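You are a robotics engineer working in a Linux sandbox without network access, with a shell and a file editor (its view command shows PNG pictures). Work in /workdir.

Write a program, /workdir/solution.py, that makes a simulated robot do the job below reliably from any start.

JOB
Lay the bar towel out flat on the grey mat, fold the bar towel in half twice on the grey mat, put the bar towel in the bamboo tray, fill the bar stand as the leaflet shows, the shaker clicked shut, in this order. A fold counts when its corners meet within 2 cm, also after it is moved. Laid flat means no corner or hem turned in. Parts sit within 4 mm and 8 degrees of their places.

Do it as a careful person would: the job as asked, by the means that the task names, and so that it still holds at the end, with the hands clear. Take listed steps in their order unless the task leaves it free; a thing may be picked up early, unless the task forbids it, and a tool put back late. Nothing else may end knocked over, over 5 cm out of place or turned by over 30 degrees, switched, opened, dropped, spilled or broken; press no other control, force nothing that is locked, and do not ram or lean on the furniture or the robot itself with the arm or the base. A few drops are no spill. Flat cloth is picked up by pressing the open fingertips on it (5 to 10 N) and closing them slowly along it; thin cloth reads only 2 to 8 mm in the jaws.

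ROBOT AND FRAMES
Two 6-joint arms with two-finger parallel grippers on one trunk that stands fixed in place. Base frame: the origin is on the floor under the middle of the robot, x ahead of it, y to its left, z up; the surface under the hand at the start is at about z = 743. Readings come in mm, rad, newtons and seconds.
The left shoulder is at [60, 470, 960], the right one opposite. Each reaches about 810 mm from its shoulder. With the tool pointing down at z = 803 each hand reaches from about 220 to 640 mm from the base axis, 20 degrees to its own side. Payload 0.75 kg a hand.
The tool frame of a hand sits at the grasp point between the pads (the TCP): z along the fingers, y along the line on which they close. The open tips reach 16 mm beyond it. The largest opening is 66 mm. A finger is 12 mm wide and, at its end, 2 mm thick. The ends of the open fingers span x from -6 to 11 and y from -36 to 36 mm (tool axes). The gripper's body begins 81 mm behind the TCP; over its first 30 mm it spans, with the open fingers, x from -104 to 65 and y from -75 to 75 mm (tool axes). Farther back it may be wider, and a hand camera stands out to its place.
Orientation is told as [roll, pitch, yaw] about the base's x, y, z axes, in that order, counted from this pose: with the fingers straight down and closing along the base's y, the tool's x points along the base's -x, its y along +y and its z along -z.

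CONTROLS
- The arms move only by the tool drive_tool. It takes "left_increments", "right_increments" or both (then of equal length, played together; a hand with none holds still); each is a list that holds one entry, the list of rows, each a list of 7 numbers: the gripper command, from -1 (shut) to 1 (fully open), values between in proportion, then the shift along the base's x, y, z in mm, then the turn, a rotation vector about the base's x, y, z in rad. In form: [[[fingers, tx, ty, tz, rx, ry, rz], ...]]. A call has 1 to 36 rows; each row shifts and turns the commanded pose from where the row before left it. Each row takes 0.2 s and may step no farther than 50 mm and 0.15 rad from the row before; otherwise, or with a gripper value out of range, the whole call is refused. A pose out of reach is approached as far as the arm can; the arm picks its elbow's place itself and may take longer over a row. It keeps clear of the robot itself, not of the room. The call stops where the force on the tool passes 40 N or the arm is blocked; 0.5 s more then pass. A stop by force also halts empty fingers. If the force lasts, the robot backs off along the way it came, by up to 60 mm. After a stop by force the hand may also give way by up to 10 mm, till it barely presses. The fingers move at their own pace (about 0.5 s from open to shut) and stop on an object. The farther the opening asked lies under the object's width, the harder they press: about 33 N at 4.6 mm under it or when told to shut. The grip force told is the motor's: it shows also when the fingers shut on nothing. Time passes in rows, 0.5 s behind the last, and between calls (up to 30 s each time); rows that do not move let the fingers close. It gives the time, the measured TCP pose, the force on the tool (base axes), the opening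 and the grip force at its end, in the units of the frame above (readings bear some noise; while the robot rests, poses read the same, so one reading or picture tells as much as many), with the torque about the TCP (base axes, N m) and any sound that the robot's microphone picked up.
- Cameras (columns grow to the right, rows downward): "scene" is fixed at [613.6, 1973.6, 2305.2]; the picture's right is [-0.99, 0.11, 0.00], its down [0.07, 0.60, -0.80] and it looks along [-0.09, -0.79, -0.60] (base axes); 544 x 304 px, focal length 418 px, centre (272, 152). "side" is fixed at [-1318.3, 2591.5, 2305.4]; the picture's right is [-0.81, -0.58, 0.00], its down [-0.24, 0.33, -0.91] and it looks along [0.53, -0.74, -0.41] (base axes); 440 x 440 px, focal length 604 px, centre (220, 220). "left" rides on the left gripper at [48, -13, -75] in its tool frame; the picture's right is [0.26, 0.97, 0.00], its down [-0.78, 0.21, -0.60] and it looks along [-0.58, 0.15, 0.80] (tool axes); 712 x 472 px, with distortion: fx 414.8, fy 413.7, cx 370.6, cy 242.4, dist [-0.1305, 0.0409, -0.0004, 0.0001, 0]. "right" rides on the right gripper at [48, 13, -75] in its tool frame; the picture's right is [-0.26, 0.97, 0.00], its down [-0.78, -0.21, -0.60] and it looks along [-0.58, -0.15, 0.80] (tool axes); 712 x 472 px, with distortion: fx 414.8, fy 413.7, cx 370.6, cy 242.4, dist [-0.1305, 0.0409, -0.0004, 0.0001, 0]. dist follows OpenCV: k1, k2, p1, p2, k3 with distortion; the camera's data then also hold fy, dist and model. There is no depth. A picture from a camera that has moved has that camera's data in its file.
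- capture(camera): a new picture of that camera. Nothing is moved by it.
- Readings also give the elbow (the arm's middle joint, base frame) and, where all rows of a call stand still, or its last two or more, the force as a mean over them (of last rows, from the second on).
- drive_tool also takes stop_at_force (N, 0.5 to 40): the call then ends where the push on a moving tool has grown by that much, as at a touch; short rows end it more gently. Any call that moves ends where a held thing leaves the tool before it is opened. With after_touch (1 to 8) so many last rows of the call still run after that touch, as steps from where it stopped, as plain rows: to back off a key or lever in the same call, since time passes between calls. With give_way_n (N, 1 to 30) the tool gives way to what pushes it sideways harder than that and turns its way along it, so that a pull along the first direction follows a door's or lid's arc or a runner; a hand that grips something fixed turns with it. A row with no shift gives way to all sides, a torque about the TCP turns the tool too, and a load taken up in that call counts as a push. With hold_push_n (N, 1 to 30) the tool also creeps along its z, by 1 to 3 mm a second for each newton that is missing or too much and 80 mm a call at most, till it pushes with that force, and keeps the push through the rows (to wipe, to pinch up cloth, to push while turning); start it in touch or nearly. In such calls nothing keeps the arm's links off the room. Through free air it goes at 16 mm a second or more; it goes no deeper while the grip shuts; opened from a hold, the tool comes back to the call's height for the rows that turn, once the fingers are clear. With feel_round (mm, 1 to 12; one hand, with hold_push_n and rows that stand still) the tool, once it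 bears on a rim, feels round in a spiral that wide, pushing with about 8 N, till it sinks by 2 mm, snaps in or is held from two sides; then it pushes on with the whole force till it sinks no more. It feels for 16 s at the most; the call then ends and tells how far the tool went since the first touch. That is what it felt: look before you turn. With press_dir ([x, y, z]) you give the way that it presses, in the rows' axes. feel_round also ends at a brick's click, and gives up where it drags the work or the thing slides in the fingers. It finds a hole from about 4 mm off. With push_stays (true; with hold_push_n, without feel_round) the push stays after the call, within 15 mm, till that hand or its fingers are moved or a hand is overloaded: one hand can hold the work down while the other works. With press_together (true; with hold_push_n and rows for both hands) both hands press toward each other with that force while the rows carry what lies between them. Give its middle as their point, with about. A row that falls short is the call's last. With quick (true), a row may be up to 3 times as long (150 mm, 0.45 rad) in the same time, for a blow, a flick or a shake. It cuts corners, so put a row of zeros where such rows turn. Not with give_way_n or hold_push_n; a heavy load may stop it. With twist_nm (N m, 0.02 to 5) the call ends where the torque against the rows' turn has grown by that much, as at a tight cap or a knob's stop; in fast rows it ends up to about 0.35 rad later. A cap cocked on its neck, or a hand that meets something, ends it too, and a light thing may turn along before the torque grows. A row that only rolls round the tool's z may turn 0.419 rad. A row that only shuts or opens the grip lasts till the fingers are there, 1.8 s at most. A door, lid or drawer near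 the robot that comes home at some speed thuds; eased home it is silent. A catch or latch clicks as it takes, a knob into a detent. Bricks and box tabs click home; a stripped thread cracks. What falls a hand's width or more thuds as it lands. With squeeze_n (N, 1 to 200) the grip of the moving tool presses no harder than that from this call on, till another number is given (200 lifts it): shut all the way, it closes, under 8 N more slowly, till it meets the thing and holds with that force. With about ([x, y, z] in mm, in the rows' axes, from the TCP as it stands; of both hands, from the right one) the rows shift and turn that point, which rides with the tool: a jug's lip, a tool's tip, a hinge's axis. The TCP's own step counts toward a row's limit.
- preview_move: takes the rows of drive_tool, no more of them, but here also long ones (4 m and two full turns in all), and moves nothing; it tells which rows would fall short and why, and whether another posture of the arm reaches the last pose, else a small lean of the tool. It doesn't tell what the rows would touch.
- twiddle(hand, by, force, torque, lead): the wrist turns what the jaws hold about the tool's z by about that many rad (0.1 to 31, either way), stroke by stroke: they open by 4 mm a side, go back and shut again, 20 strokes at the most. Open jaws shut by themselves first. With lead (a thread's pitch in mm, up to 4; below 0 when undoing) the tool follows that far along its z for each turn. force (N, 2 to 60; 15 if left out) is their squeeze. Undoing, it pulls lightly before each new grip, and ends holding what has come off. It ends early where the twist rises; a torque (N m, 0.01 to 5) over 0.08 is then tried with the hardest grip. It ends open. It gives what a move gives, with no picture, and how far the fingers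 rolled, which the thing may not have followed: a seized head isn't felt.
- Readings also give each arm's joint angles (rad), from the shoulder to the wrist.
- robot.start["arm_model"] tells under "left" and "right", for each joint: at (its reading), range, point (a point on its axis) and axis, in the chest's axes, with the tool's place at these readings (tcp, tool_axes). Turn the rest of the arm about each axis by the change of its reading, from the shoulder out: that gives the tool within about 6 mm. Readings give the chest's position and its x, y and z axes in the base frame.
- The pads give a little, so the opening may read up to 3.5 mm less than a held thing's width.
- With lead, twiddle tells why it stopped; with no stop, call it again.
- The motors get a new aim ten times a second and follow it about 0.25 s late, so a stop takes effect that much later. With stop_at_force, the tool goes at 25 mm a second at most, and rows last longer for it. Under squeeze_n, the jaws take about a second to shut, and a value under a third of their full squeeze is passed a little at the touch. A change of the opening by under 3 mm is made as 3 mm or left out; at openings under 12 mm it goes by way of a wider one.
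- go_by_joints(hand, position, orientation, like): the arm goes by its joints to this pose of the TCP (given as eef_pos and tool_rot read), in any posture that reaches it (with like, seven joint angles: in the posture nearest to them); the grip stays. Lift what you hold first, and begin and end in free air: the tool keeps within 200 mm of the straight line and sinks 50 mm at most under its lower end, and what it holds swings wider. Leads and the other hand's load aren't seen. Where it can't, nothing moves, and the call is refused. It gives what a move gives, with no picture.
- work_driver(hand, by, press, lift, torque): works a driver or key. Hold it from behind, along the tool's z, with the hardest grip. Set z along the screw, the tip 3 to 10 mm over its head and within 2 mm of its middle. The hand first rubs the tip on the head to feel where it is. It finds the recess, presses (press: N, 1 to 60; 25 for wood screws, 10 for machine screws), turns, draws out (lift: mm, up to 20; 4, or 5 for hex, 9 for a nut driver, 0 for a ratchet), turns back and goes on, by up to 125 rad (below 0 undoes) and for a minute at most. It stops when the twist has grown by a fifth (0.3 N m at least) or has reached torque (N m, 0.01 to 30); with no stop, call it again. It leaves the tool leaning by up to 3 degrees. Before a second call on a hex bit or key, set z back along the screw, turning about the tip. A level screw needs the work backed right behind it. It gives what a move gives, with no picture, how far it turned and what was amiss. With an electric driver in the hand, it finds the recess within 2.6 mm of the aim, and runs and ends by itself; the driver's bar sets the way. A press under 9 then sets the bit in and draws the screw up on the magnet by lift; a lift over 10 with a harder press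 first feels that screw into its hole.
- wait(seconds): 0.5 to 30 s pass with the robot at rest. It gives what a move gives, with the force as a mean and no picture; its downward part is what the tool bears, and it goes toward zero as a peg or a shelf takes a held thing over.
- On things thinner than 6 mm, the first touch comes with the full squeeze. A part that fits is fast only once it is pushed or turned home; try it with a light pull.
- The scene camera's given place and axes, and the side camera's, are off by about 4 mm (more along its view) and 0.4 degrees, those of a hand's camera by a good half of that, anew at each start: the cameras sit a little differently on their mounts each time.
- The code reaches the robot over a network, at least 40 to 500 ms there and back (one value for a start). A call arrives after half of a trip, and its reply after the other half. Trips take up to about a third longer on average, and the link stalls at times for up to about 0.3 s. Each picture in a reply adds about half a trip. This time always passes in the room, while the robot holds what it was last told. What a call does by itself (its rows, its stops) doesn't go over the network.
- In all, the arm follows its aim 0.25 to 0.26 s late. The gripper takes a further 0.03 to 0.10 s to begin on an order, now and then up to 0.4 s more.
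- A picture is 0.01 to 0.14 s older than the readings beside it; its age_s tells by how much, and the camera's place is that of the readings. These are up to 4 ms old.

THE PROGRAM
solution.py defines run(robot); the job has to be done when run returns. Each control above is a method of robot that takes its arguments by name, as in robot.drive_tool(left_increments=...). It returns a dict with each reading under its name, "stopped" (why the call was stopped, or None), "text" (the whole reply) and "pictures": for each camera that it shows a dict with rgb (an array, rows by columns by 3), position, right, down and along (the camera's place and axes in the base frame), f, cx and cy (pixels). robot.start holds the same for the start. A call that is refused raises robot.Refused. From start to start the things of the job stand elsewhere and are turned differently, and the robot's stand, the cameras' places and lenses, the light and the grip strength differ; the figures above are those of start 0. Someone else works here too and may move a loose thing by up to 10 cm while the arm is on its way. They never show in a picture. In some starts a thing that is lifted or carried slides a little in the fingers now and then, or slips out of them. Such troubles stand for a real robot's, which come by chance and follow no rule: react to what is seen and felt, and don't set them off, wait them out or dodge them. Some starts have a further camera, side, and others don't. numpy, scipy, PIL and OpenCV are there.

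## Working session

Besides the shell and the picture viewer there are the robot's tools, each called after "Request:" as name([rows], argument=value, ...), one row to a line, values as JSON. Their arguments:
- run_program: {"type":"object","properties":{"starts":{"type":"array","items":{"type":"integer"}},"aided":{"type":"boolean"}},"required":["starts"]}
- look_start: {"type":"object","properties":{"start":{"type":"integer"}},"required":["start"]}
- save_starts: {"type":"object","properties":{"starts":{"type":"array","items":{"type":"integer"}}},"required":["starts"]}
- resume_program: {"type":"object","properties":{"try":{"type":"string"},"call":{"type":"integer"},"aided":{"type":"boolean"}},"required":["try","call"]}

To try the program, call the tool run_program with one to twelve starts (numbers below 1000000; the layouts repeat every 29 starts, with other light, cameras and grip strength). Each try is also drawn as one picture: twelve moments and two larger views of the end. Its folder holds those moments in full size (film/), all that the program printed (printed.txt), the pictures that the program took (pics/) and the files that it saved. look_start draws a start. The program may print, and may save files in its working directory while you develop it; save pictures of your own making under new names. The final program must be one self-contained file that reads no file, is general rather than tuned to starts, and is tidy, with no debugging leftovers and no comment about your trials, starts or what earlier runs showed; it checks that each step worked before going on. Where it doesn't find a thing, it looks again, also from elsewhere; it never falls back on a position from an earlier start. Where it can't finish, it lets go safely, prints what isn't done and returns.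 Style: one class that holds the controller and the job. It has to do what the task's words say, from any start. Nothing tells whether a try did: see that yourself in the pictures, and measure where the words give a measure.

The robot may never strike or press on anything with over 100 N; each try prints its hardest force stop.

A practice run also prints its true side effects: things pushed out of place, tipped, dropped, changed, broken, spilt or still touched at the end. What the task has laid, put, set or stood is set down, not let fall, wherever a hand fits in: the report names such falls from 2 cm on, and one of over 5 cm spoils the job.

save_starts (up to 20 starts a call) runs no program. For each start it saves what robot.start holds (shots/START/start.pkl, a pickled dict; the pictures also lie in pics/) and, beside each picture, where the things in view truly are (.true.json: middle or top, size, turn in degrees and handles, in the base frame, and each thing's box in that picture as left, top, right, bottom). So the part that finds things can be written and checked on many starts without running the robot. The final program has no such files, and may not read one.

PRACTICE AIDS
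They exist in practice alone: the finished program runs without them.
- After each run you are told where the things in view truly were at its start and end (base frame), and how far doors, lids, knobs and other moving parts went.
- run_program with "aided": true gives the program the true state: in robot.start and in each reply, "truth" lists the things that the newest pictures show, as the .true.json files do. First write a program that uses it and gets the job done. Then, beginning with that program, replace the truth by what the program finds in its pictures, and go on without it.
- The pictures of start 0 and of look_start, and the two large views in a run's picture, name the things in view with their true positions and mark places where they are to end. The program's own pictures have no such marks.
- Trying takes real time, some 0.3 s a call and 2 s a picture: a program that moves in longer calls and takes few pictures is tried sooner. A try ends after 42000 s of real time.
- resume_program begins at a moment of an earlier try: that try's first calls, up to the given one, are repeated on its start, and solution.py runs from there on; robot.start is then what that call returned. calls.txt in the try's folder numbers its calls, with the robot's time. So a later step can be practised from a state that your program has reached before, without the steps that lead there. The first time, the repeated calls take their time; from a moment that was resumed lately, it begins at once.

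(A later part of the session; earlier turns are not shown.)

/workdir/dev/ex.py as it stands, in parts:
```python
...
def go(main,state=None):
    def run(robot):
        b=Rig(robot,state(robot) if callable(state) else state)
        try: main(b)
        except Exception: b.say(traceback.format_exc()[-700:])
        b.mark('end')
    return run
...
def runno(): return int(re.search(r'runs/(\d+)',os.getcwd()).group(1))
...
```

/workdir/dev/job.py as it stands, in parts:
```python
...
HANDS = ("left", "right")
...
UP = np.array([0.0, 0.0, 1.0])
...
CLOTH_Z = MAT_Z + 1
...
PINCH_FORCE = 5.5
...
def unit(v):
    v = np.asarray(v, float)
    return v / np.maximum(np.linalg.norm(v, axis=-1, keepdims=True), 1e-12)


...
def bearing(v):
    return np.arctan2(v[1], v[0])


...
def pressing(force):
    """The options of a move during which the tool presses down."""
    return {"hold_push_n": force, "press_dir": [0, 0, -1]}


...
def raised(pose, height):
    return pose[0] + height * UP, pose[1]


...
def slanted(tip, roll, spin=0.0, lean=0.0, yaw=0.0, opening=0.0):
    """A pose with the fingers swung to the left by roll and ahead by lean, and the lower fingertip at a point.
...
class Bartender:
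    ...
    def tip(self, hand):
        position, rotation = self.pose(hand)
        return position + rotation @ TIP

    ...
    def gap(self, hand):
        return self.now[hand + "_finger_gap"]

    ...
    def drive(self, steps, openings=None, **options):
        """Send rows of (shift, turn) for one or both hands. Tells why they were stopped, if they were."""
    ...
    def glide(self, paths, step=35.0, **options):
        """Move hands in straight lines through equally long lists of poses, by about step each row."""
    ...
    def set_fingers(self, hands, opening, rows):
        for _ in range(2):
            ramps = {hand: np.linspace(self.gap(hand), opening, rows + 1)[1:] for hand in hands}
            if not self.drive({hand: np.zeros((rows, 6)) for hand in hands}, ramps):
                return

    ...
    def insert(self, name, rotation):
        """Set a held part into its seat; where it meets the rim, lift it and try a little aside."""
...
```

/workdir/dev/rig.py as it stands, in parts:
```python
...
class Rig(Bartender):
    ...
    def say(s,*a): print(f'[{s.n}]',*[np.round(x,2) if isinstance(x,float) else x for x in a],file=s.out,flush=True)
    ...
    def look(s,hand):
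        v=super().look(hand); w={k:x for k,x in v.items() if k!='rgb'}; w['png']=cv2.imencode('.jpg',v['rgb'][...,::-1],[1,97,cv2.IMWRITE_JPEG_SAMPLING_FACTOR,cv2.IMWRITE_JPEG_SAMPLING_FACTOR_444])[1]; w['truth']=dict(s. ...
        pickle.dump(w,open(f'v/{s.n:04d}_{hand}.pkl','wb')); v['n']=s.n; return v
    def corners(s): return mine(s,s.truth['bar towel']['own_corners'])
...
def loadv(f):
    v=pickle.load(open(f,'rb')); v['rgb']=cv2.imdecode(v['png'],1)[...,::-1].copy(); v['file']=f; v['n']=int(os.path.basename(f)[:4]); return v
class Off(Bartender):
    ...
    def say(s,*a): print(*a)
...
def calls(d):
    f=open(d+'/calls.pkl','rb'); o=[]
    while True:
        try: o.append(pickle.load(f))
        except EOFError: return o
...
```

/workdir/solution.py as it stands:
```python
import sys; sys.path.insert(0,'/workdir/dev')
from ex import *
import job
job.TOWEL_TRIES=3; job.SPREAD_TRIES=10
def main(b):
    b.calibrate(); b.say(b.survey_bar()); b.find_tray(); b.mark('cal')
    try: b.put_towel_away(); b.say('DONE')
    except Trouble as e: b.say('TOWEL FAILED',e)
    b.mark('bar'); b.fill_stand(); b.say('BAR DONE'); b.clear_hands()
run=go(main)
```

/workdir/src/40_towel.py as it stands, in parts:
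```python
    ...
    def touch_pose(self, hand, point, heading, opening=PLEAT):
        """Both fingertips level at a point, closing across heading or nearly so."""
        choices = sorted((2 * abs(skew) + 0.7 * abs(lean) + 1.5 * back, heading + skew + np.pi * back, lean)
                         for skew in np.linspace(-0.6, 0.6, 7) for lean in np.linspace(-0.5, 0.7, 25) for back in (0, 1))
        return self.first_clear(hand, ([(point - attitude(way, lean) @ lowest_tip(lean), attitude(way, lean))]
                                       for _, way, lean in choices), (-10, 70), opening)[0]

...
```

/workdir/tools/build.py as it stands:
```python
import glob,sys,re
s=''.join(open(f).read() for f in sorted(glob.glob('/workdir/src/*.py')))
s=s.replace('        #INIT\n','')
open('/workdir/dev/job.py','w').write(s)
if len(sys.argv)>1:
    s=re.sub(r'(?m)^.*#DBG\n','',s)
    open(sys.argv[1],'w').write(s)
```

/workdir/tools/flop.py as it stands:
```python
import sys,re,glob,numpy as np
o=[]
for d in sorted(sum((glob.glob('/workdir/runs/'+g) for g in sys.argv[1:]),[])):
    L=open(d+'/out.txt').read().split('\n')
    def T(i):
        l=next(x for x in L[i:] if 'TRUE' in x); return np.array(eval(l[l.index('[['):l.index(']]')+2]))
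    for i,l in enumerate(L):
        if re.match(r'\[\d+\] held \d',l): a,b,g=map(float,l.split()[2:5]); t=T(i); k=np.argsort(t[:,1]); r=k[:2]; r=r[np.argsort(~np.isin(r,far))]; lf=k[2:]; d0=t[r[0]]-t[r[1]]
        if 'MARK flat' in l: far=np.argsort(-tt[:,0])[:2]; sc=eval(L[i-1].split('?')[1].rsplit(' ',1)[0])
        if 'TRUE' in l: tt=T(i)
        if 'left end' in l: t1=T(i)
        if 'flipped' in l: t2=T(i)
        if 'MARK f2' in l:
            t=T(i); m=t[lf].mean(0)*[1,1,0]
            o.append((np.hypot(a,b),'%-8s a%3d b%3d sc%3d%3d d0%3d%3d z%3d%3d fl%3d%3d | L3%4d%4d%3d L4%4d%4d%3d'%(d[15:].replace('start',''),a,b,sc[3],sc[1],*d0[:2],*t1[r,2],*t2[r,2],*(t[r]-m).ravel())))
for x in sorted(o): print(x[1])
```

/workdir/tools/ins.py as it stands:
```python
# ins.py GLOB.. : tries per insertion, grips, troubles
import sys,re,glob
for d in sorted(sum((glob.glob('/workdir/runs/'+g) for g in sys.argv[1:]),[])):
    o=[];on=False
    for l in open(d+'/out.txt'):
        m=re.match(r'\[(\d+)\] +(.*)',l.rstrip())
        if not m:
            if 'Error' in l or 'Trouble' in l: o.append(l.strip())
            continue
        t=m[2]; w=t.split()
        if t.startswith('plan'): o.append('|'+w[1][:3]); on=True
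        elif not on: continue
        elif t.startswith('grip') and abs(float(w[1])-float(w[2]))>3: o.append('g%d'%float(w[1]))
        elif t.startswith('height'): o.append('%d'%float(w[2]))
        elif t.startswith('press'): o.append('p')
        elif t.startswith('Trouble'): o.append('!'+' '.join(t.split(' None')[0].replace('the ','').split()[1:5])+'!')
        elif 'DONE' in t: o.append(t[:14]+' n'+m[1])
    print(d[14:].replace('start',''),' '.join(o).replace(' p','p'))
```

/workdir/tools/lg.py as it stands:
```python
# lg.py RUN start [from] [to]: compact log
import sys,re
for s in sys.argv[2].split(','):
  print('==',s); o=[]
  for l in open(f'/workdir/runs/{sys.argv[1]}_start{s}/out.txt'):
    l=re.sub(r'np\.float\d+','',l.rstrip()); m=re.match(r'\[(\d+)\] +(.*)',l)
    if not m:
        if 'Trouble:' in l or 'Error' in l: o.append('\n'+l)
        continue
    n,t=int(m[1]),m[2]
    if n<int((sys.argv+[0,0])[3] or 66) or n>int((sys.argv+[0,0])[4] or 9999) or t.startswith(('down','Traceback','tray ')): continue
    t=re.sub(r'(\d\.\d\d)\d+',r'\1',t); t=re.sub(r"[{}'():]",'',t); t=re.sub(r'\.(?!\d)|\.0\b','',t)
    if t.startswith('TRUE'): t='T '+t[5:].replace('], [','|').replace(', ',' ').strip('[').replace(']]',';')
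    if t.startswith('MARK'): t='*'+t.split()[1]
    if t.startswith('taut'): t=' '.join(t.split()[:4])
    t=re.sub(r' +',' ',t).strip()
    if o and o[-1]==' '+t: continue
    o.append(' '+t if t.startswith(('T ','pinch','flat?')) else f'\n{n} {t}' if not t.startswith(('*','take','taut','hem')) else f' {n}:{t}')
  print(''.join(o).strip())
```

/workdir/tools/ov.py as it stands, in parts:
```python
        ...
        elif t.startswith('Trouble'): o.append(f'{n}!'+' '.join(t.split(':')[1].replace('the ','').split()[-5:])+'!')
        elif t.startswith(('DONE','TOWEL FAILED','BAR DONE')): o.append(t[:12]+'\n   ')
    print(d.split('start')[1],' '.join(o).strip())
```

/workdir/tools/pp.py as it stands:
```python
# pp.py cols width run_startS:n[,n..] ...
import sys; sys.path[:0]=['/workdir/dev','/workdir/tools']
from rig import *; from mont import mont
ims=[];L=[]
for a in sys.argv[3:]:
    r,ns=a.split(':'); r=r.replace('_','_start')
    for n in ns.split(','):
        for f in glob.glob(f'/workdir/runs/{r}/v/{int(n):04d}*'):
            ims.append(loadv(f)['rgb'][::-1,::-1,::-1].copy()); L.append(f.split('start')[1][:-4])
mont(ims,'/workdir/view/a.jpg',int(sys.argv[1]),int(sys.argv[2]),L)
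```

```bash
cd /workdir; python3 tools/build.py fallback_092.py; python3 tools/ov.py 092 | tr -s ' \n' ' ' | sed 's/BAR DONE/\n/g'; python3 tools/ins.py '092_*'; python3 tools/f1.py '092_*' | sed -E 's/ dz[^o]*out/ out/g'; python3 tools/flop.py '092_*'
```

```text
105 72:A30 t391 t385 W1 L 128:FLAT(1.0) 154:d375[1,5] 159:d368[2,4] 166:d7[-1,2] 185:d5[1,0] DONE 
 106 72:A30 t410 W1 L 121:FLAT(0.98) 147:d370[1,3] 152:d363[1,5] 159:d21[-2,8] 178:d18[-4,11] DONE 
 116 72:A30 t404 W1 L 122:FLAT(0.99) 150:d374[0,4] 155:d364[1,5] 162:d8[-1,2] 181:d7[-2,2] DONE 
 117 72:A30 t396 W1 109!is not in right hand! 127:FLAT(0.98) 154:d377[1,4] 159:d367[0,4] 166:d10[-2,4] 185:d9[0,4] DONE 363!in row 5 (left hand)! 397!in row 5 (left hand)! 
 118 72:A30 t402 W1 L 121:FLAT(1.0) 151:d368[0,4] 156!folded towel do not meet! 169:A46 175!is not in right hand! 187:A46 t388 t323 206!end in an open corner! 219:A46 224!is not in right hand! 236:A46 t395 W1 L L 317:FLAT(0.99) 343:d374[0,4] 348:d364[0,4] 355:d11[-3,4] 374:d10[-2,2] DONE 
 119 72:A30 t360 84!end in an open corner! 97:A46 t389 t369 t394 W1 L 161:FLAT(0.98) 187:d370[2,3] 192:d365[1,4] 199:d11[-2,6] 218:d13[-2,5] DONE 
 120 72:A30 t387 W1 L 122:FLAT(1.0) 148:d374[0,3] 153:d364[0,4] 160:d18[0,8] 179:d13[1,3] DONE 249!in row 1 (left hand)! 394!in row 5 (left hand)! 
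 121 72:A42 t240 83!end in an open corner! 96:A30 t420 t409 W-1 L 151:FLAT(1.0) 178:d368[1,5] 183:d357[1,8] 190:d14[-5,8] 209:d12[-4,5] DONE 
 122 72:A30 t399 t392 t392 t350 105!end in an open corner! 123!hand cannot get at towel! 127!hand cannot get at towel! 129!hold of a long hem! 147:A30 t403 W-1 L 196:FLAT(0.97) 222:d373[1,3] 227:d367[1,4] 234:d10[-2,4] 253:d9[-1,4] DONE 395!None [481.6 283.9 761. ]! 
 123 72:A30 t411 W1 L 121:FLAT(0.97) 149:d372[1,2] 154:d365[1,4] 161:d16[-3,9] 180:d12[-1,8] DONE 
 124 72:A42 t155 84!end in an open corner! 97:A30 t350 108!end in an open corner! 121:A30 t411 W-1 L 170:FLAT(0.99) 196:d377[20,4] 196!of folded towel falls short! 209:A46 t352 t285 228!end in an open corner! 241:A46 247!is not in right hand! 260:A46 t315 272!end in an open corner! 285:A30 t331 t424 t416 t402 318!end in an open corner! 331:A30 t334 343!end in an open corner! 356:A46 t366 t377 W1 L 412:FLAT(0.98) 438:d364[0,6] 443:d354[0,9] 450:d15[-3,6] 469:d28[-4,0] DONE 527!dome None [340. 471.7 793.6]! 706!place None [300.2 275.8 811.4]! 
 125 72:A30 t393 W1 L 143:FLAT(0.97) 169:d374[2,3] 174:d369[1,4] 181:d11[-2,4] 200:d12[-2,8] DONE 
 092_105 |tin 1 |dom 2p |cap 1p |jig 21 0 |bot 1 |mud 0 BAR DONE n438
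092_106 |tin 0 |dom 1pp |cap 0pp |jig g30 0 |bot 0 |mud 0 BAR DONE n419
092_116 |tin 13 2 |dom 2p |cap 0 |jig 0 |bot 1 |mud 1 BAR DONE n439
092_117 |tin 2 |dom 4p |cap 1p |jig 1 |bot !bottle slipped or was! |bot !bottle slipped or was! |bot 1 |mud 1 BAR DONE n494
092_118 |tin 0 |dom 2pp |cap 1p |jig -1 |bot 0 |mud -2 BAR DONE n621
092_119 |tin 0 |dom 1p |cap 1p |jig 0 |bot 0 |mud 0 BAR DONE n461
092_120 |tin 0 |dom !left hand was stopped! |dom 2p |cap 2 |jig 0 |bot !bottle slipped or was! |bot 1 |mud 0 BAR DONE n489
092_121 |tin 2 |dom 3pp |cap 1p |jig 0 |bot 0 |mud 0 BAR DONE n453
092_122 |tin 1 |dom 8 9 9 9 10 3p |cap g23 !fingers missed cap! |cap 1p |jig 0 |bot 1 |mud 1 BAR DONE n570
092_123 |tin 1 |dom 2p |cap 1p |jig 22 1 |bot 1 |mud 2 BAR DONE n434
092_124 |tin 1 |dom g14 !fingers missed dome! |dom 2p |cap 1p |jig 21 22 22 21 22 21 !jigger did not go! |jig 21 1 |bot 21 22 1 |mud 1 BAR DONE n880
092_125 |tin 15 2 |dom 2p |cap 1p |jig 0 |bot 1 |mud 0 BAR DONE n453
092_105 128 l x -0.4> -1.6 out  -1   3 r x -5.6>  0.0 out   1   3 
092_106 121 l x  0.4> -0.9 out   7   3 r x -2.9>  2.2 out  -2  -4 
092_116 122 l x -0.4>  0.4 out   4  -2 r x -3.0> -1.7 out   0  -1 STOP20
092_117 127 l x -1.1>  0.5 out   2   0 r x -4.3> -2.5 out   0   1 
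092_118 121 l x  0.9> -0.2 out   1   9 r x -2.5> -1.4 out  37  12 STOP21
092_118 317 l x  2.4>  2.2 out   8   0 r x -3.1> -2.0 out   1   4 
092_119 161 l x -0.0> -0.5 out   5  -4 r x -0.2>  0.4 out   0   0 
092_120 122 l x -0.3> -3.0 out   3   2 r x -8.2> -6.1 out   0  -1 
092_121 151 l x -3.0> -4.5 out   6   2 r x -5.3> -1.6 out  -1   0 STOP12
092_122 196 l x -1.6> -3.9 out   2  -3 r x -1.2> -0.1 out  -1  -2 
092_123 121 l x  2.0> -0.3 out   4  -1 r x -2.6> -2.4 out   2  -2 STOP21
092_124 170 l x  1.9>  0.5 out -23   3 r x -3.0> -1.0 out   2   5 
092_124 412 l x -3.3> -3.1 out   2  -3 r x -9.8> -6.8 out  -2  -1 
092_125 143 l x  1.7>  1.9 out   2  -1 r x -4.6> -0.5 out   2   0 
92_121   a 53 b 40 sc 82 83 d0 -1  0 z 69 62 fl 32 28 | L3   8   7  5 L4  13   2  5
92_116   a 55 b 38 sc 79 85 d0  1 -1 z 70 67 fl 22 33 | L3   1   7  3 L4   1   4  5
92_119   a 54 b 41 sc 85 82 d0  0  0 z 65 63 fl 24 24 | L3   7   8  1 L4   9   4  2
92_105   a 58 b 37 sc 78 84 d0  2  2 z 62 56 fl 21 31 | L3   3   5  4 L4   4   3  5
92_124   a 58 b 38 sc 72 23 d0 22 -1 z 84 63 fl 25 40 | L3   0   6  4 L4  -7  -7 29
92_117   a 59 b 36 sc 82 83 d0  3  3 z 62 59 fl 32 33 | L3   0   8  2 L4   0   5  4
92_123   a 57 b 40 sc 85 64 d0 -1 -1 z 70 65 fl 42 35 | L3  -2  14  1 L4   1   6  5
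92_120   a 58 b 38 sc 82 52 d0  5 -3 z 72 67 fl 60 69 | L3   7  15  1 L4   5  10  4
92_118   a 57 b 40 sc 86 84 d0  4  6 z 67 64 fl 37 48 | L3   7  -4  2 L4   7  -5  4
92_106   a 58 b 42 sc 84 80 d0  1 -2 z 68 65 fl 28 30 | L3   3  19  6 L4   4  14 11
92_125   a 57 b 43 sc 80 84 d0  2 -1 z 60 58 fl 24 41 | L3   6   8  1 L4   7   2  4
92_122   a 55 b 46 sc 84 76 d0  0  1 z 61 58 fl 58 51 | L3   1   8  9 L4   4   2  7
```

View /workdir/runs/092_start116/film.png

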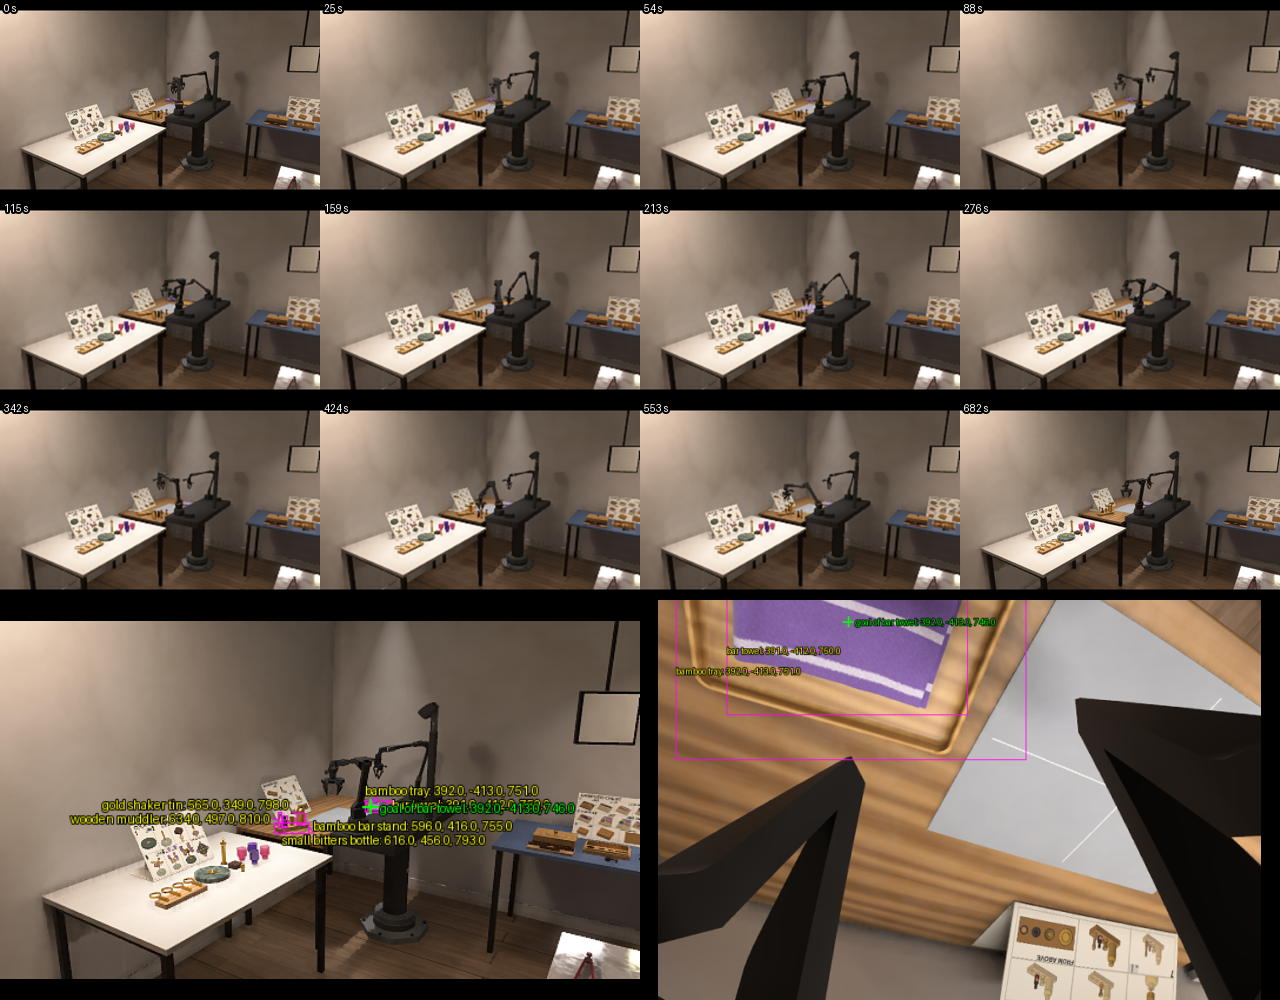

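```bash
cd /workdir; ls runs/092_start116/v | tail -2 | tr '\n' ' '; python3 tools/lg.py 092 124 170 197; python3 tools/lg.py 092 118 121 157; python3 tools/lg.py 092 124 380 470 | head -24; python3 tools/pp.py 4 480 092_116:438 092_124:179,186,195,449,450,467 092_118:132
```

```text
0437_left.pkl 0439_left.pkl == 124
flat? [81, 87, 83, 86] 6 170:*flat
170 margins 1 15.3, -1 23.3 [-3.80, -2.73] pinch left 2.7, right 2.7 178:*f1 T -17 -180 1|-15 -175 2|-40 199 13|-17 196 1; 0.51 761
185 beside 1.9 [-7.8 26.6 -1.1] T -24 -182 1|-20 -176 1|-39 197 13|-16 194 1; 0.32 861
188 slid [ 4.1 -7.9 -68 ] T -24 -182 1|-20 -176 1|-39 197 13|-16 194 1; 0.32 860
196 RECT [132 278] 9 T -10 -187 4|-10 -183 5|-42 189 13|-18 188 1; 0.5 775
196 short [20, 4]
196 Trouble towel the top layer of the folded towel falls short
== 118
flat? [84, 85, 85, 80] 2 121:*flat
121 margins -1 15.3, 1 23.3 [-2.18, -2.49] pinch left 2.5, right 1.8 130:*f1 T -13 167 1|-14 158 1|-37 -219 1|0 -207 1; 0.52 764
140 beside 10.4 [ -8.3 23.9 -13.7] T -14 165 1|-15 156 1|-28 -219 17|-2 -208 1; 0.35 864
143 slid [ 5.1 -6.9 -69.9] T -14 165 1|-15 156 1|-72 -196 1|-2 -208 1; 0.36 851
151 RECT [134 266] 4 T -13 152 2|-15 147 1|-75 -186 1|-3 -216 1; 0.49 779
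151 short [0, 4]
151 held 68.86 49.48 9 T -13 152 2|-15 147 1|-75 -186 1|-3 -215 1; 0.49 779
156 RECT [ 72 173] 32 T 3 -11 1|-48 44 3|-66 -247 -2|3 -375 61; 0.34 827
156 Trouble towel the corners of the folded towel do not meet
== 124
pinch left 1.9 384:taut 371.84 372 False
389 flap 1 [ 1 -1.3] T -181 161 49|20 4 1|-179 -223 0|-2 -141 1; 0.55 793 389:*W 391:take right 0.82 pinch right 1.5 398:taut 338.49 340 False 401:*laid
404 RECT [273 367] 12 T -167 193 6|99 200 1|111 -167 21|-151 -167 9; 0.98 764 flat? [79, 23, 87, 72] 11 412:*flat
412 margins 1 15.3, -1 23.3 [-5.24, -3.21] pinch left 3, right 1.9 420:*f1 T -17 192 4|-15 189 4|-25 -175 26|-23 -174 1; 0.49 769
427 beside 1.9 [-8.8 27.5 -3 ] T -17 192 4|-15 188 4|-16 -174 11|-30 -176 1; 0.31 861
430 slid [ 4.9 -7 -67.5] T -17 192 4|-15 188 4|-16 -175 9|-30 -176 1; 0.31 861
438 RECT [133 277] 6 T -20 188 4|-17 183 4|-7 -176 25|-29 -175 1; 0.51 777
438 short [0, 6]
438 held 58.05 38.19 3 T -20 188 4|-17 183 4|-7 -176 25|-29 -175 1; 0.51 777
443 RECT [133 133] 7 T -8 -10 4|-6 -17 4|5 -361 84|-17 -364 63; 0.47 838
443 short [0, 9]
443 left end [-58 -48.9 1 ] 0.03 T -8 -10 4|-6 -17 4|5 -361 84|-17 -364 63; 0.47 838
444 flipped [-0 2 21.1] 2.3 T -8 -10 5|-6 -16 4|-21 -3 25|-12 -34 40; 0.25 798 447:*f2
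450 RECT [134 179] 16 T -8 -10 1|-6 -15 2|-7 -6 4|-14 -20 29; 0.26 772
450 short [-3, 6] pinch right 8.7 T -8 -10 1|-6 -14 2|-7 -4 5|-14 -18 29; 0.24 775 463:*tray
469 RECT [137 185] 8 T 10 -329 4|11 -331 5|7 -319 8|-1 -346 20; 0.26 769
469 short [-4, 0]
469 DONE 469:*bar
```

View /workdir/view/a.jpg

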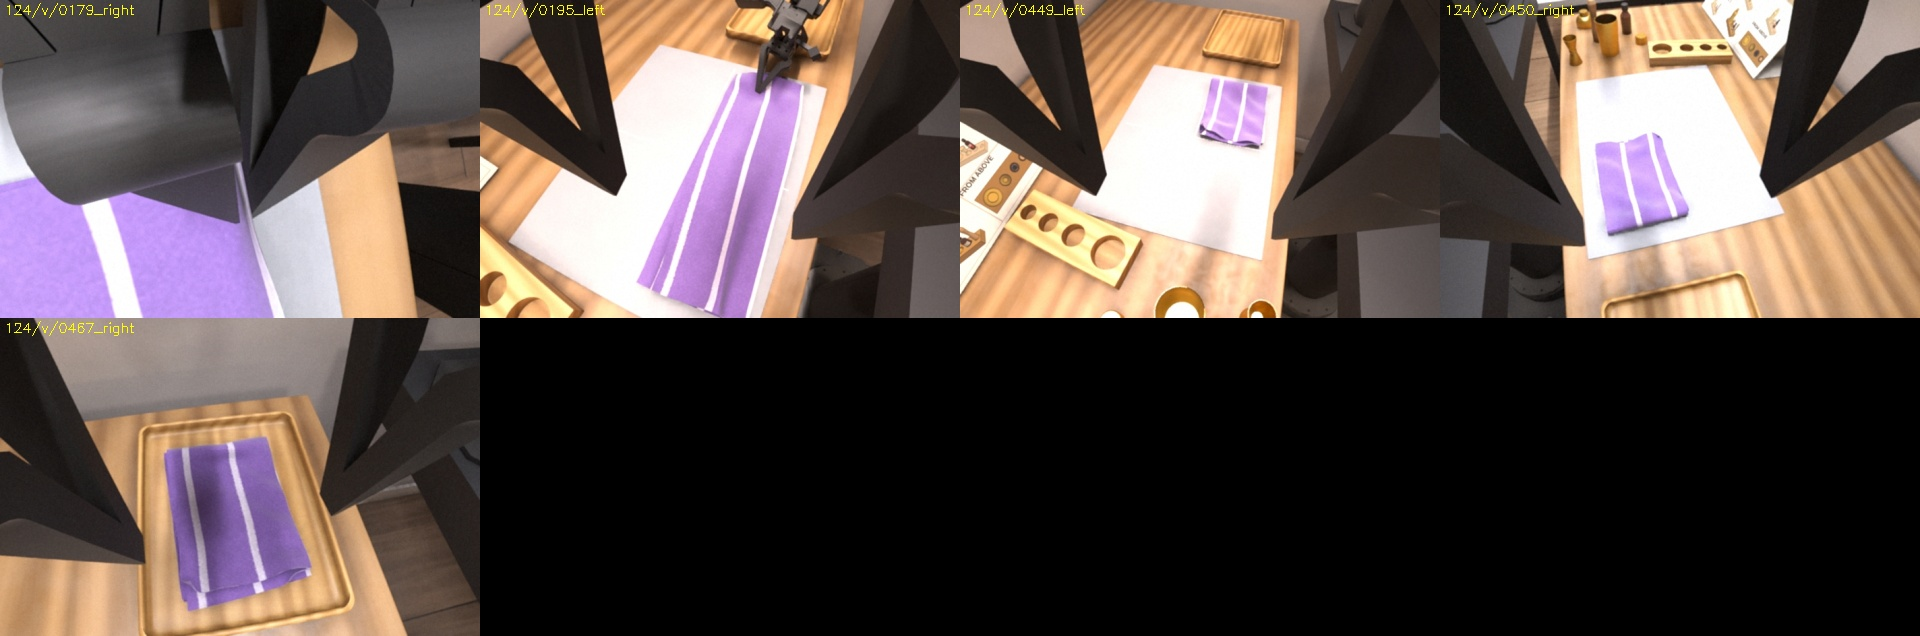

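```bash
cd /workdir && python3 - <<'E'
import sys; sys.path[:0]=['dev']
from rig import *
v=loadv('runs/092_start116/v/0437_left.pkl'); print({k:t['centre'] for k,t in v['truth'].items() if 'cap' in k or 'dome' in k})
E
grep -E '^17[0-9] ' runs/092_start124/moves.txt | cut -c1-230
cat > dev/again.py <<'E'
# resend recorded calls with looks between
import sys; sys.path.insert(0,'/workdir/dev')
from ex import *
run_,n0,n1,state=eval(open('/workdir/dev/variants.txt').read())
def main(b):
    b.look('left'); b.look('right'); C0=b.corners(); b.say(np.round(C0-b.mat).astype(int).tolist())
    for n,name,k,o in calls(f'/workdir/runs/{run_}'):
        if n0<n<=n1:
            b.now=getattr(b.robot,name)(**k); b.look('left'); b.look('right')
            b.say(n,b.tip('left')-b.mat,b.tip('right')-b.mat,b.gap('left'),b.gap('right'),np.round(b.corners()-b.mat).astype(int).tolist(),b.now['stopped'])
run=go(main,f'/workdir/runs/{run_}/state_{state}.pkl')
E
echo "('092_start124',173,178,'170_flat')" > dev/variants.txt; cp dev/again.py solution.py
```

```text
{'gold strainer dome': [565.0, 349.0, 865.0], 'gold shaker cap': [565.0, 349.0, 887.0]}
171 drive_tool {} t 325.5 real 4 ('l', 30, [441.3, 154.0, 826.4], [6.1, -4.9, -0.3], 51.7) ('r', 30, [445.0, -188.2, 827.0], [4.7, 1.3, -2.9], 51.7)  
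172 drive_tool {} t 326.6 real 1 ('l', 2, [440.2, 156.3, 773.1], [0.9, -1.0, 1.6], 51.7) ('r', 2, [438.8, -190.9, 771.8], [-3.9, -1.8, 2.0], 51.7)  
173 drive_tool {} t 327.4 real 1 ('l', 1, [439.8, 157.0, 761.9], [1.3, -0.5, 0.9], 51.7) ('r', 1, [441.9, -189.8, 761.8], [-2.7, -2.6, 2.7], 51.7)  
174 drive_tool {'hold_push_n': 5.5, 'press_dir': [0, 0, -1]} t 335.7 real 31 ('l', 10, [438.4, 156.6, 759.6], [-2.6, 1.8, 7.4], 3.0) ('r', 10, [443.8, -186.3, 759.2], [-4.8, -2.6, 7.3], 2.7)  
175 drive_tool {} t 336.7 real 4 ('l', 2, [432.4, 160.8, 764.9], [1.3, -2.4, -2.5], 2.7) ('r', 2, [442.1, -188.3, 771.8], [4.5, 1.6, -3.8], 2.7)  
176 drive_tool {} t 343.0 real 20 ('l', 28, [321.3, 154.9, 765.3], [3.2, -4.6, -2.9], 3.0) ('r', 28, [322.1, -193.0, 760.0], [5.8, 0.6, 5.1], 2.7)  
177 drive_tool {} t 344.9 real 9 ('l', 2, [321.9, 154.3, 765.4], [1.7, -1.5, 0.2], 20.1)  
178 drive_tool {} t 346.5 real 7 ('l', 5, [318.9, 156.1, 830.6], [-0.5, 1.1, -2.5], 66.1)  
```

Request:
resume_program(try="092_start124", call=173, aided=true)

```text
start 124: the program ran to its end; ended at 348 s after 17 calls; force stops 0; side effects: bar towel is still touched; picture: runs/093_start124/film.png
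truly, at the start (base frame, mm): bar towel middle [627.0, -422.0, 761.0], its own corners [[629.0, -484.0, 741.0], [732.0, -465.0, 750.0], [615.0, -340.0, 744.0], [592.0, -467.0, 741.0]], 18% lying open; grey mat top [456.0, -30.0, 743.0], turned -90.0 degrees; towel tray top [404.0, -452.0, 746.0], turned -91.0 degrees; bamboo bar stand middle [592.0, 238.0, 755.0], turned -8.0 degrees; gold shaker tin middle [385.0, 305.0, 790.0], turned -3.0 degrees; gold jigger middle [288.0, 280.0, 777.0], turned 5.0 degrees; small bitters bottle middle [445.0, 404.0, 785.0], turned -172.0 degrees; wooden muddler middle [355.0, 376.0, 802.0], turned -86.0 degrees; gold strainer dome middle [325.0, 478.0, 764.0], turned 13.0 degrees; gold shaker cap middle [478.0, 338.0, 751.0], turned 125.0 degrees
truly, at the end (base frame, mm): bar towel middle [377.0, -21.0, 745.0], its own corners [[446.0, -208.0, 744.0], [447.0, -205.0, 745.0], [417.0, 168.0, 755.0], [436.0, 168.0, 744.0]], 51% lying open; grey mat top [456.0, -30.0, 743.0], turned -90.0 degrees; towel tray top [404.0, -452.0, 746.0], turned -91.0 degrees; bamboo bar stand middle [592.0, 238.0, 755.0], turned -8.0 degrees; gold shaker tin middle [385.0, 305.0, 790.0], turned -3.0 degrees; gold jigger middle [288.0, 280.0, 777.0], turned 5.0 degrees; small bitters bottle middle [445.0, 404.0, 785.0], turned -172.0 degrees; wooden muddler middle [355.0, 376.0, 802.0], turned -86.0 degrees; gold strainer dome middle [325.0, 478.0, 764.0], turned 13.0 degrees; gold shaker cap middle [478.0, 338.0, 751.0], turned 125.0 degrees; bamboo tray middle [404.0, -452.0, 751.0], turned -91.0 degrees
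```

```bash
cd /workdir && cat runs/093_start124/out.txt; python3 tools/pp.py 4 480 093_124:171,174,177,180,183,186,172,175
```

```text
[172] [[-151, -173, 2], [123, -180, 1], [118, 194, 11], [-156, 195, 3]]
[175] 174 [-18.8 180.7   2. ] [ -14.8 -145.4    5.2] 3.0 2.7 [[-130, -178, 2], [108, -169, 1], [69, 203, 9], [-141, 197, 1]] None
[178] 175 [-24.8 184.9   9.8] [ -17.4 -147.7   14.9] 3.0 2.7 [[-130, -179, 2], [102, -166, 1], [69, 207, 8], [-142, 197, 2]] None
[181] 176 [-135.7  177.3   10. ] [-133.1 -152.1    5.8] 3.0 2.7 [[-12, -178, 1], [-11, -174, 2], [-38, 202, 9], [-17, 198, 1]] None
[184] 177 [-137.   177.4   10.2] [-133.5 -152.4    5.9] 20.1 3.0 [[-12, -178, 1], [-11, -175, 2], [-36, 198, 12], [-17, 198, 1]] None
[187] 178 [-139.8  178.5   76.3] [-133.5 -152.4    5.9] 65.7 3.0 [[-12, -178, 1], [-11, -175, 2], [-36, 198, 12], [-17, 198, 1]] None
[187] MARK end t 348.0
```

View /workdir/view/a.jpg

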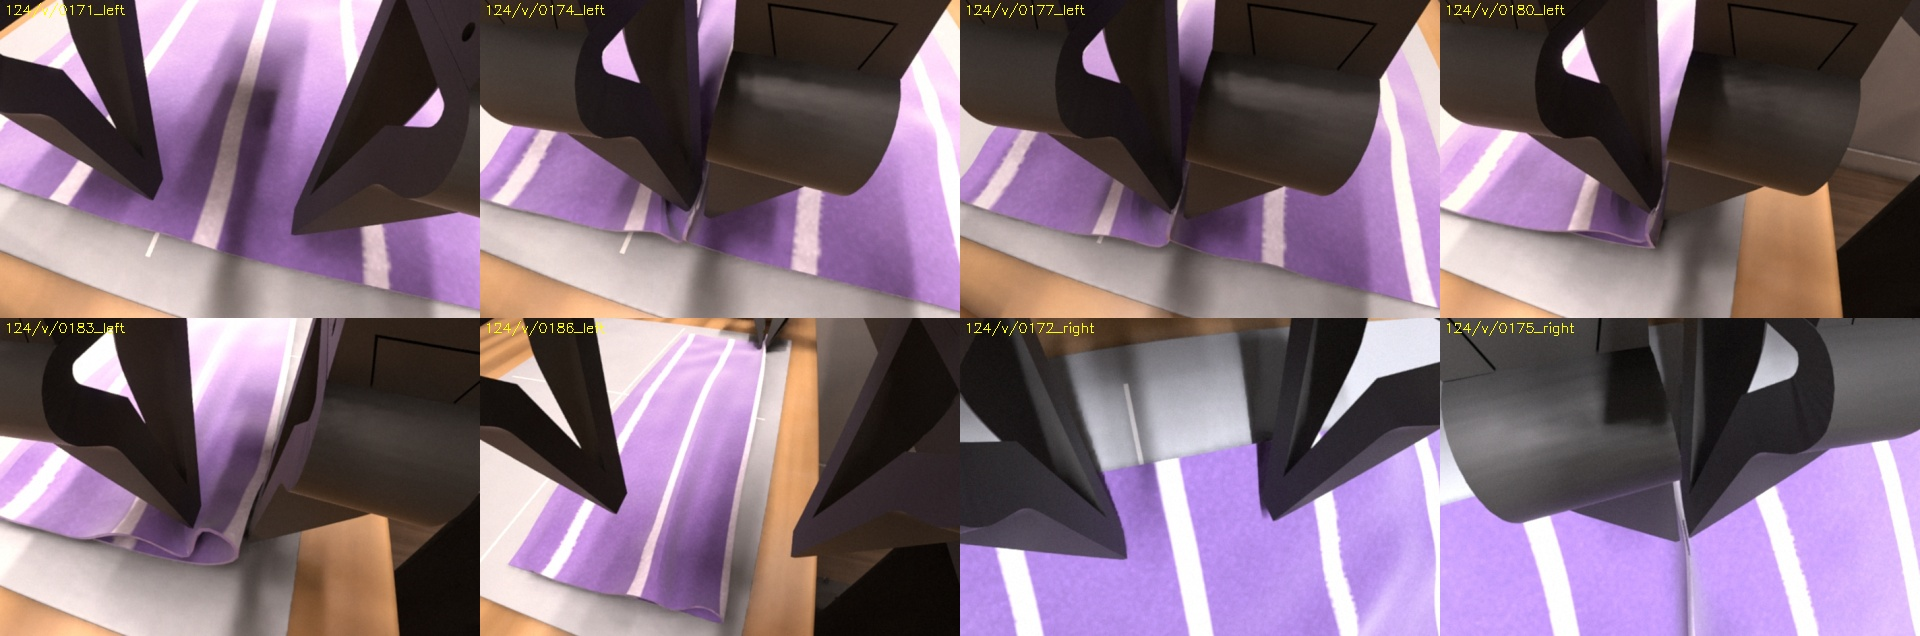

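```bash
cd /workdir
cat > dev/pin1.py <<'E'
import sys; sys.path.insert(0,'/workdir/dev')
from ex import *
V=eval(open('/workdir/dev/variants.txt').read())
def main(b):
    b.look('left'); C0=b.corners()
    for ramp in V[runno()]:
        s=b.drive(dict.fromkeys(HANDS,np.zeros((len(ramp),6))),dict.fromkeys(HANDS,np.array(ramp,float)),**pressing(PINCH_FORCE)); b.look('left'); b.look('right')
        b.say(ramp,b.tip('left')-b.mat,b.tip('right')-b.mat,b.gap('left'),b.gap('right'),np.round(b.corners()-C0).astype(int).tolist(),b.truth['bar towel']['top_z'],b.now['time'],s)
run=go(main,'/workdir/runs/092_start124/state_170_flat.pkl')
E
echo "{94:[[52]*4,[42],[32],[22],[12],[0,0]],95:[[52]*4+[48,44,40,36,32,26,20,12,0,0]]}" > dev/variants.txt; cp dev/pin1.py solution.py
```

```text
(no output)
```

Request:
resume_program(try="092_start124", call=173, aided=true)

```text
start 124: the program ran to its end; ended at 342 s after 19 calls; force stops 0; side effects: bar towel is still touched; picture: runs/094_start124/film.png
truly, at the start (base frame, mm): bar towel middle [627.0, -422.0, 761.0], its own corners [[629.0, -484.0, 741.0], [732.0, -465.0, 750.0], [615.0, -340.0, 744.0], [592.0, -467.0, 741.0]], 18% lying open; grey mat top [456.0, -30.0, 743.0], turned -90.0 degrees; towel tray top [404.0, -452.0, 746.0], turned -91.0 degrees; bamboo bar stand middle [592.0, 238.0, 755.0], turned -8.0 degrees; gold shaker tin middle [385.0, 305.0, 790.0], turned -3.0 degrees; gold jigger middle [288.0, 280.0, 777.0], turned 5.0 degrees; small bitters bottle middle [445.0, 404.0, 785.0], turned -172.0 degrees; wooden muddler middle [355.0, 376.0, 802.0], turned -86.0 degrees; gold strainer dome middle [325.0, 478.0, 764.0], turned 13.0 degrees; gold shaker cap middle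 [478.0, 338.0, 751.0], turned 125.0 degrees
truly, at the end (base frame, mm): bar towel middle [442.0, -19.0, 746.0], its own corners [[325.0, -210.0, 745.0], [565.0, -207.0, 744.0], [558.0, 169.0, 753.0], [318.0, 166.0, 744.0]], 90% lying open; grey mat top [456.0, -30.0, 743.0], turned -90.0 degrees; bamboo bar stand middle [592.0, 238.0, 755.0], turned -8.0 degrees; gold shaker tin middle [385.0, 305.0, 790.0], turned -3.0 degrees; gold jigger middle [288.0, 280.0, 777.0], turned 5.0 degrees; small bitters bottle middle [445.0, 404.0, 785.0], turned -172.0 degrees; wooden muddler middle [355.0, 376.0, 802.0], turned -86.0 degrees; gold strainer dome middle [325.0, 478.0, 764.0], turned 13.0 degrees; gold shaker cap middle [478.0, 338.0, 751.0], turned 125.0 degrees; bamboo tray middle [404.0, -452.0, 751.0], turned -91.0 degrees; leaflet middle [822.0, 319.0, 873.0], turned -90.0 degrees
```

Request:
resume_program(try="092_start124", call=173, aided=true)

```text
start 124: the program ran to its end; ended at 337 s after 4 calls; force stops 0; side effects: bar towel is still touched; picture: runs/095_start124/film.png
truly, at the start (base frame, mm): bar towel middle [627.0, -422.0, 761.0], its own corners [[629.0, -484.0, 741.0], [732.0, -465.0, 750.0], [615.0, -340.0, 744.0], [592.0, -467.0, 741.0]], 18% lying open; grey mat top [456.0, -30.0, 743.0], turned -90.0 degrees; towel tray top [404.0, -452.0, 746.0], turned -91.0 degrees; bamboo bar stand middle [592.0, 238.0, 755.0], turned -8.0 degrees; gold shaker tin middle [385.0, 305.0, 790.0], turned -3.0 degrees; gold jigger middle [288.0, 280.0, 777.0], turned 5.0 degrees; small bitters bottle middle [445.0, 404.0, 785.0], turned -172.0 degrees; wooden muddler middle [355.0, 376.0, 802.0], turned -86.0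 degrees; gold strainer dome middle [325.0, 478.0, 764.0], turned 13.0 degrees; gold shaker cap middle [478.0, 338.0, 751.0], turned 125.0 degrees
truly, at the end (base frame, mm): bar towel middle [441.0, -19.0, 746.0], its own corners [[328.0, -211.0, 745.0], [565.0, -206.0, 744.0], [553.0, 170.0, 753.0], [313.0, 166.0, 744.0]], 90% lying open; grey mat top [456.0, -30.0, 743.0], turned -90.0 degrees; bamboo bar stand middle [592.0, 238.0, 755.0], turned -8.0 degrees; gold shaker tin middle [385.0, 305.0, 790.0], turned -3.0 degrees; gold jigger middle [288.0, 280.0, 777.0], turned 5.0 degrees; small bitters bottle middle [445.0, 404.0, 785.0], turned -172.0 degrees; wooden muddler middle [355.0, 376.0, 802.0], turned -86.0 degrees; gold strainer dome middle [325.0, 478.0, 764.0], turned 13.0 degrees; gold shaker cap middle [478.0, 338.0, 751.0], turned 125.0 degrees; bamboo tray middle [404.0, -452.0, 751.0], turned -91.0 degrees; leaflet middle [822.0, 319.0, 873.0], turned -90.0 degrees
```

```bash
cd /workdir && cat runs/09[45]_start124/out.txt; python3 tools/pp.py 4 480 094_124:173,176,179,182,185,188,177 095_124:173
```

```text
[174] [52, 52, 52, 52] [-17.  180.5   1.8] [ -15.4 -147.5    5.1] 51.7 52.1 [[0, 0, 0], [0, 0, 0], [0, 0, 0], [0, 0, 0]] 754.0 329.2 None
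[177] [42] [-15.8 179.7   1.7] [ -16.  -146.2    5.2] 42.6 40.7 [[5, -4, 0], [0, 0, 0], [-3, 2, -1], [3, 1, -1]] 753.0 330.8 stopped in row 1 (right hand): the held thing left the tool; the commanded pose is now the measured one
[180] [32] [-15.8 179.6   1.7] [ -16.2 -146.     5.3] 31.2 31.5 [[10, -6, 0], [-4, 0, 0], [-4, 2, -1], [4, 1, -2]] 757.0 332.3 stopped in row 1 (left hand): the held thing left the tool; the commanded pose is now the measured one
[183] [22] [-15.8 179.5   1.8] [ -16.1 -145.7    5.5] 21.3 20.5 [[15, -6, 0], [-9, 0, 0], [-6, 3, -1], [8, 2, -2]] 760.0 333.8 None
[186] [12] [-15.4 179.4   1.9] [ -13.5 -144.7    5.2] 11.8 10.6 [[15, -6, 0], [-13, 0, 0], [-8, 2, -1], [14, 3, -2]] 761.0 335.5 None
[189] [0, 0] [-13.2 177.4   2. ] [ -13.8 -144.5    5.1] 3.0 2.7 [[18, -5, 0], [-16, 1, 0], [-13, 3, -1], [21, 3, -2]] 761.0 341.8 None
[189] MARK end t 341.8
[174] [52, 52, 52, 52, 48, 44, 40, 36, 32, 26, 20, 12, 0, 0] [-17.6 180.7   1.8] [ -14.1 -145.5    5.2] 3.0 2.7 [[21, -6, 0], [-16, 2, 0], [-18, 4, -1], [16, 3, -2]] 761.0 336.5 None
[174] MARK end t 336.5
```

View /workdir/view/a.jpg

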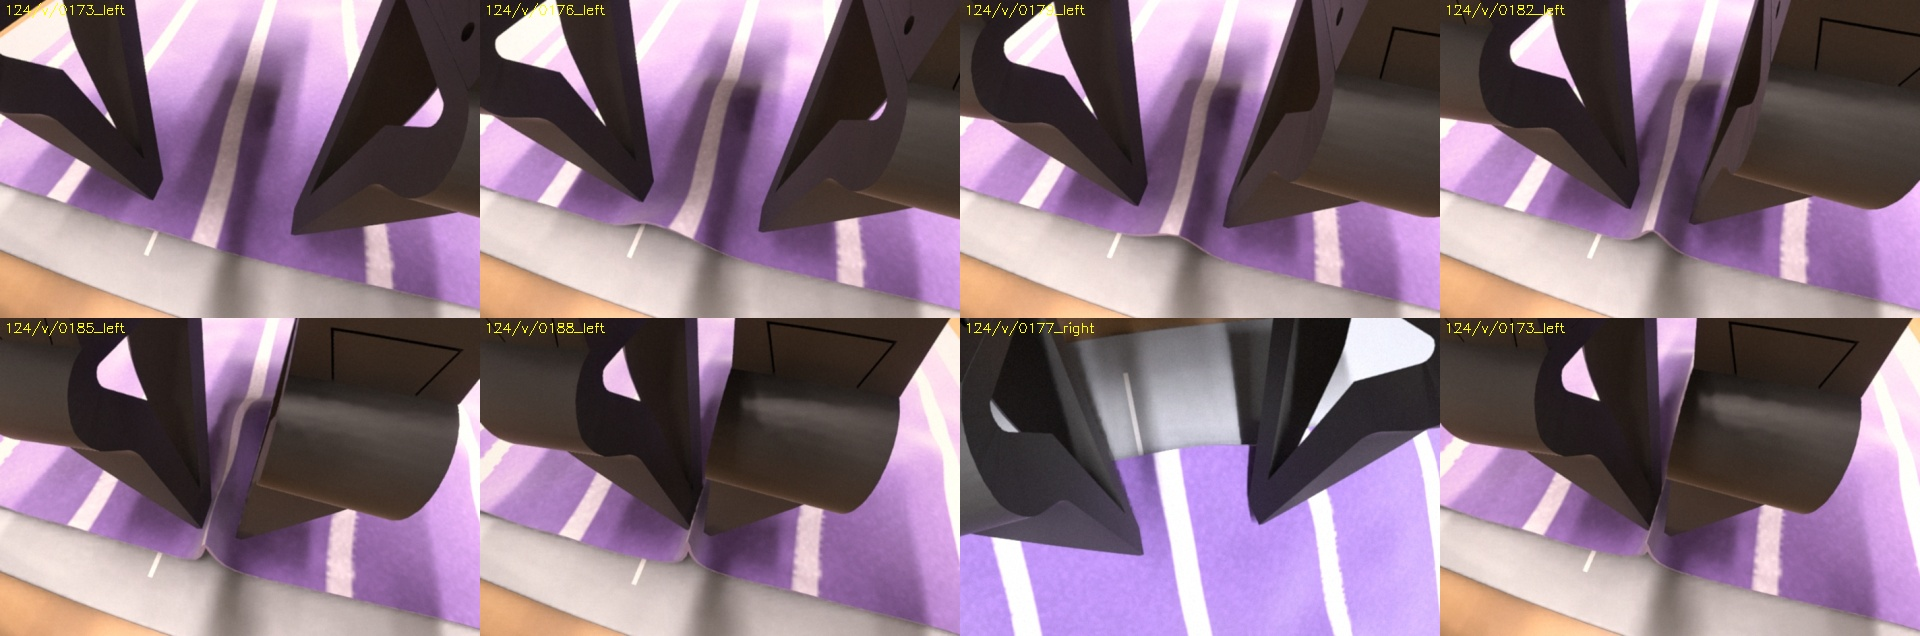

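```bash
cd /workdir && cat > dev/pin2.py <<'E'
import sys; sys.path.insert(0,'/workdir/dev')
from ex import *
V=eval(open('/workdir/dev/variants.txt').read())
def main(b):
    R=np.random.default_rng(runno()); b.opening=dict.fromkeys(HANDS,52.); b.rise(HANDS,30); vs=V[runno()]
    for i in range(48):
        b.look('left'); C=b.corners(); C[:,2]=CLOTH_Z
        if b.truth['bar towel']['lies_open']<.8: break
        k=[0,-3,2,-1,3,-2,1][i%7]; d=R.uniform(-4,4,2); name=list(vs)[i%len(vs)]; ramp,force=vs[name]; along=unit(C[3]+C[2]-C[0]-C[1])
        l=(C[2]+C[3])/2+unit(C[2]-C[3])*(19.57*k+d[0])-16*along; r=(C[0]+C[1])/2+unit(C[1]-C[0])*(19.57*k+d[1]-2)+27*along
        g={"left": b.touch_pose("left", l, bearing(-along)),"right": slanted(r+3*UP, 0.65, np.pi / 2)}
        b.opening=dict.fromkeys(HANDS,ramp[0])
        for rise in (30,14,4): b.glide({h:[raised(p,rise)] for h,p in g.items()},30)
        Z=lambda n:dict.fromkeys(HANDS,np.zeros((n,6)))
        s=b.drive(Z(len(ramp)),dict.fromkeys(HANDS,np.array(ramp,float)),**pressing(force))
        if s: b.set_fingers(HANDS,0,3)
        b.look('left'); D=b.corners(); W=lambda C:np.array([C[2,0]-C[3,0],C[1,0]-C[0,0]]); gaps=[b.gap(h) for h in HANDS]; off=np.array([(b.tip('left')-l)[0]+d[0],(b.tip('right')-r)[0]+d[1]-2])
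        b.drive(Z(4),dict.fromkeys(HANDS,np.array([15,30,45,56.])),**pressing(force)); b.drive(dict.fromkeys(HANDS,np.tile([0,0,12,0,0,0],(3,1))))
        b.say(name,k,'off',off.round(),'width',W(C).round(),'short',(W(C)-W(D)).round(),gaps,'STOP' if s else '')
run=go(main,'/workdir/runs/092_start124/state_170_flat.pkl')
E
echo "{96:{'A':([52]*4+[42,32,22,12,0,0],5.5),'B':([45]*4+[38,30,22,12,0,0],5.5),'C':([50]*4+[46,42,37,32,27,22,17,12,6,0,0],5.5)}}" > dev/variants.txt; cp dev/pin2.py solution.py
```

```text
(no output)
```

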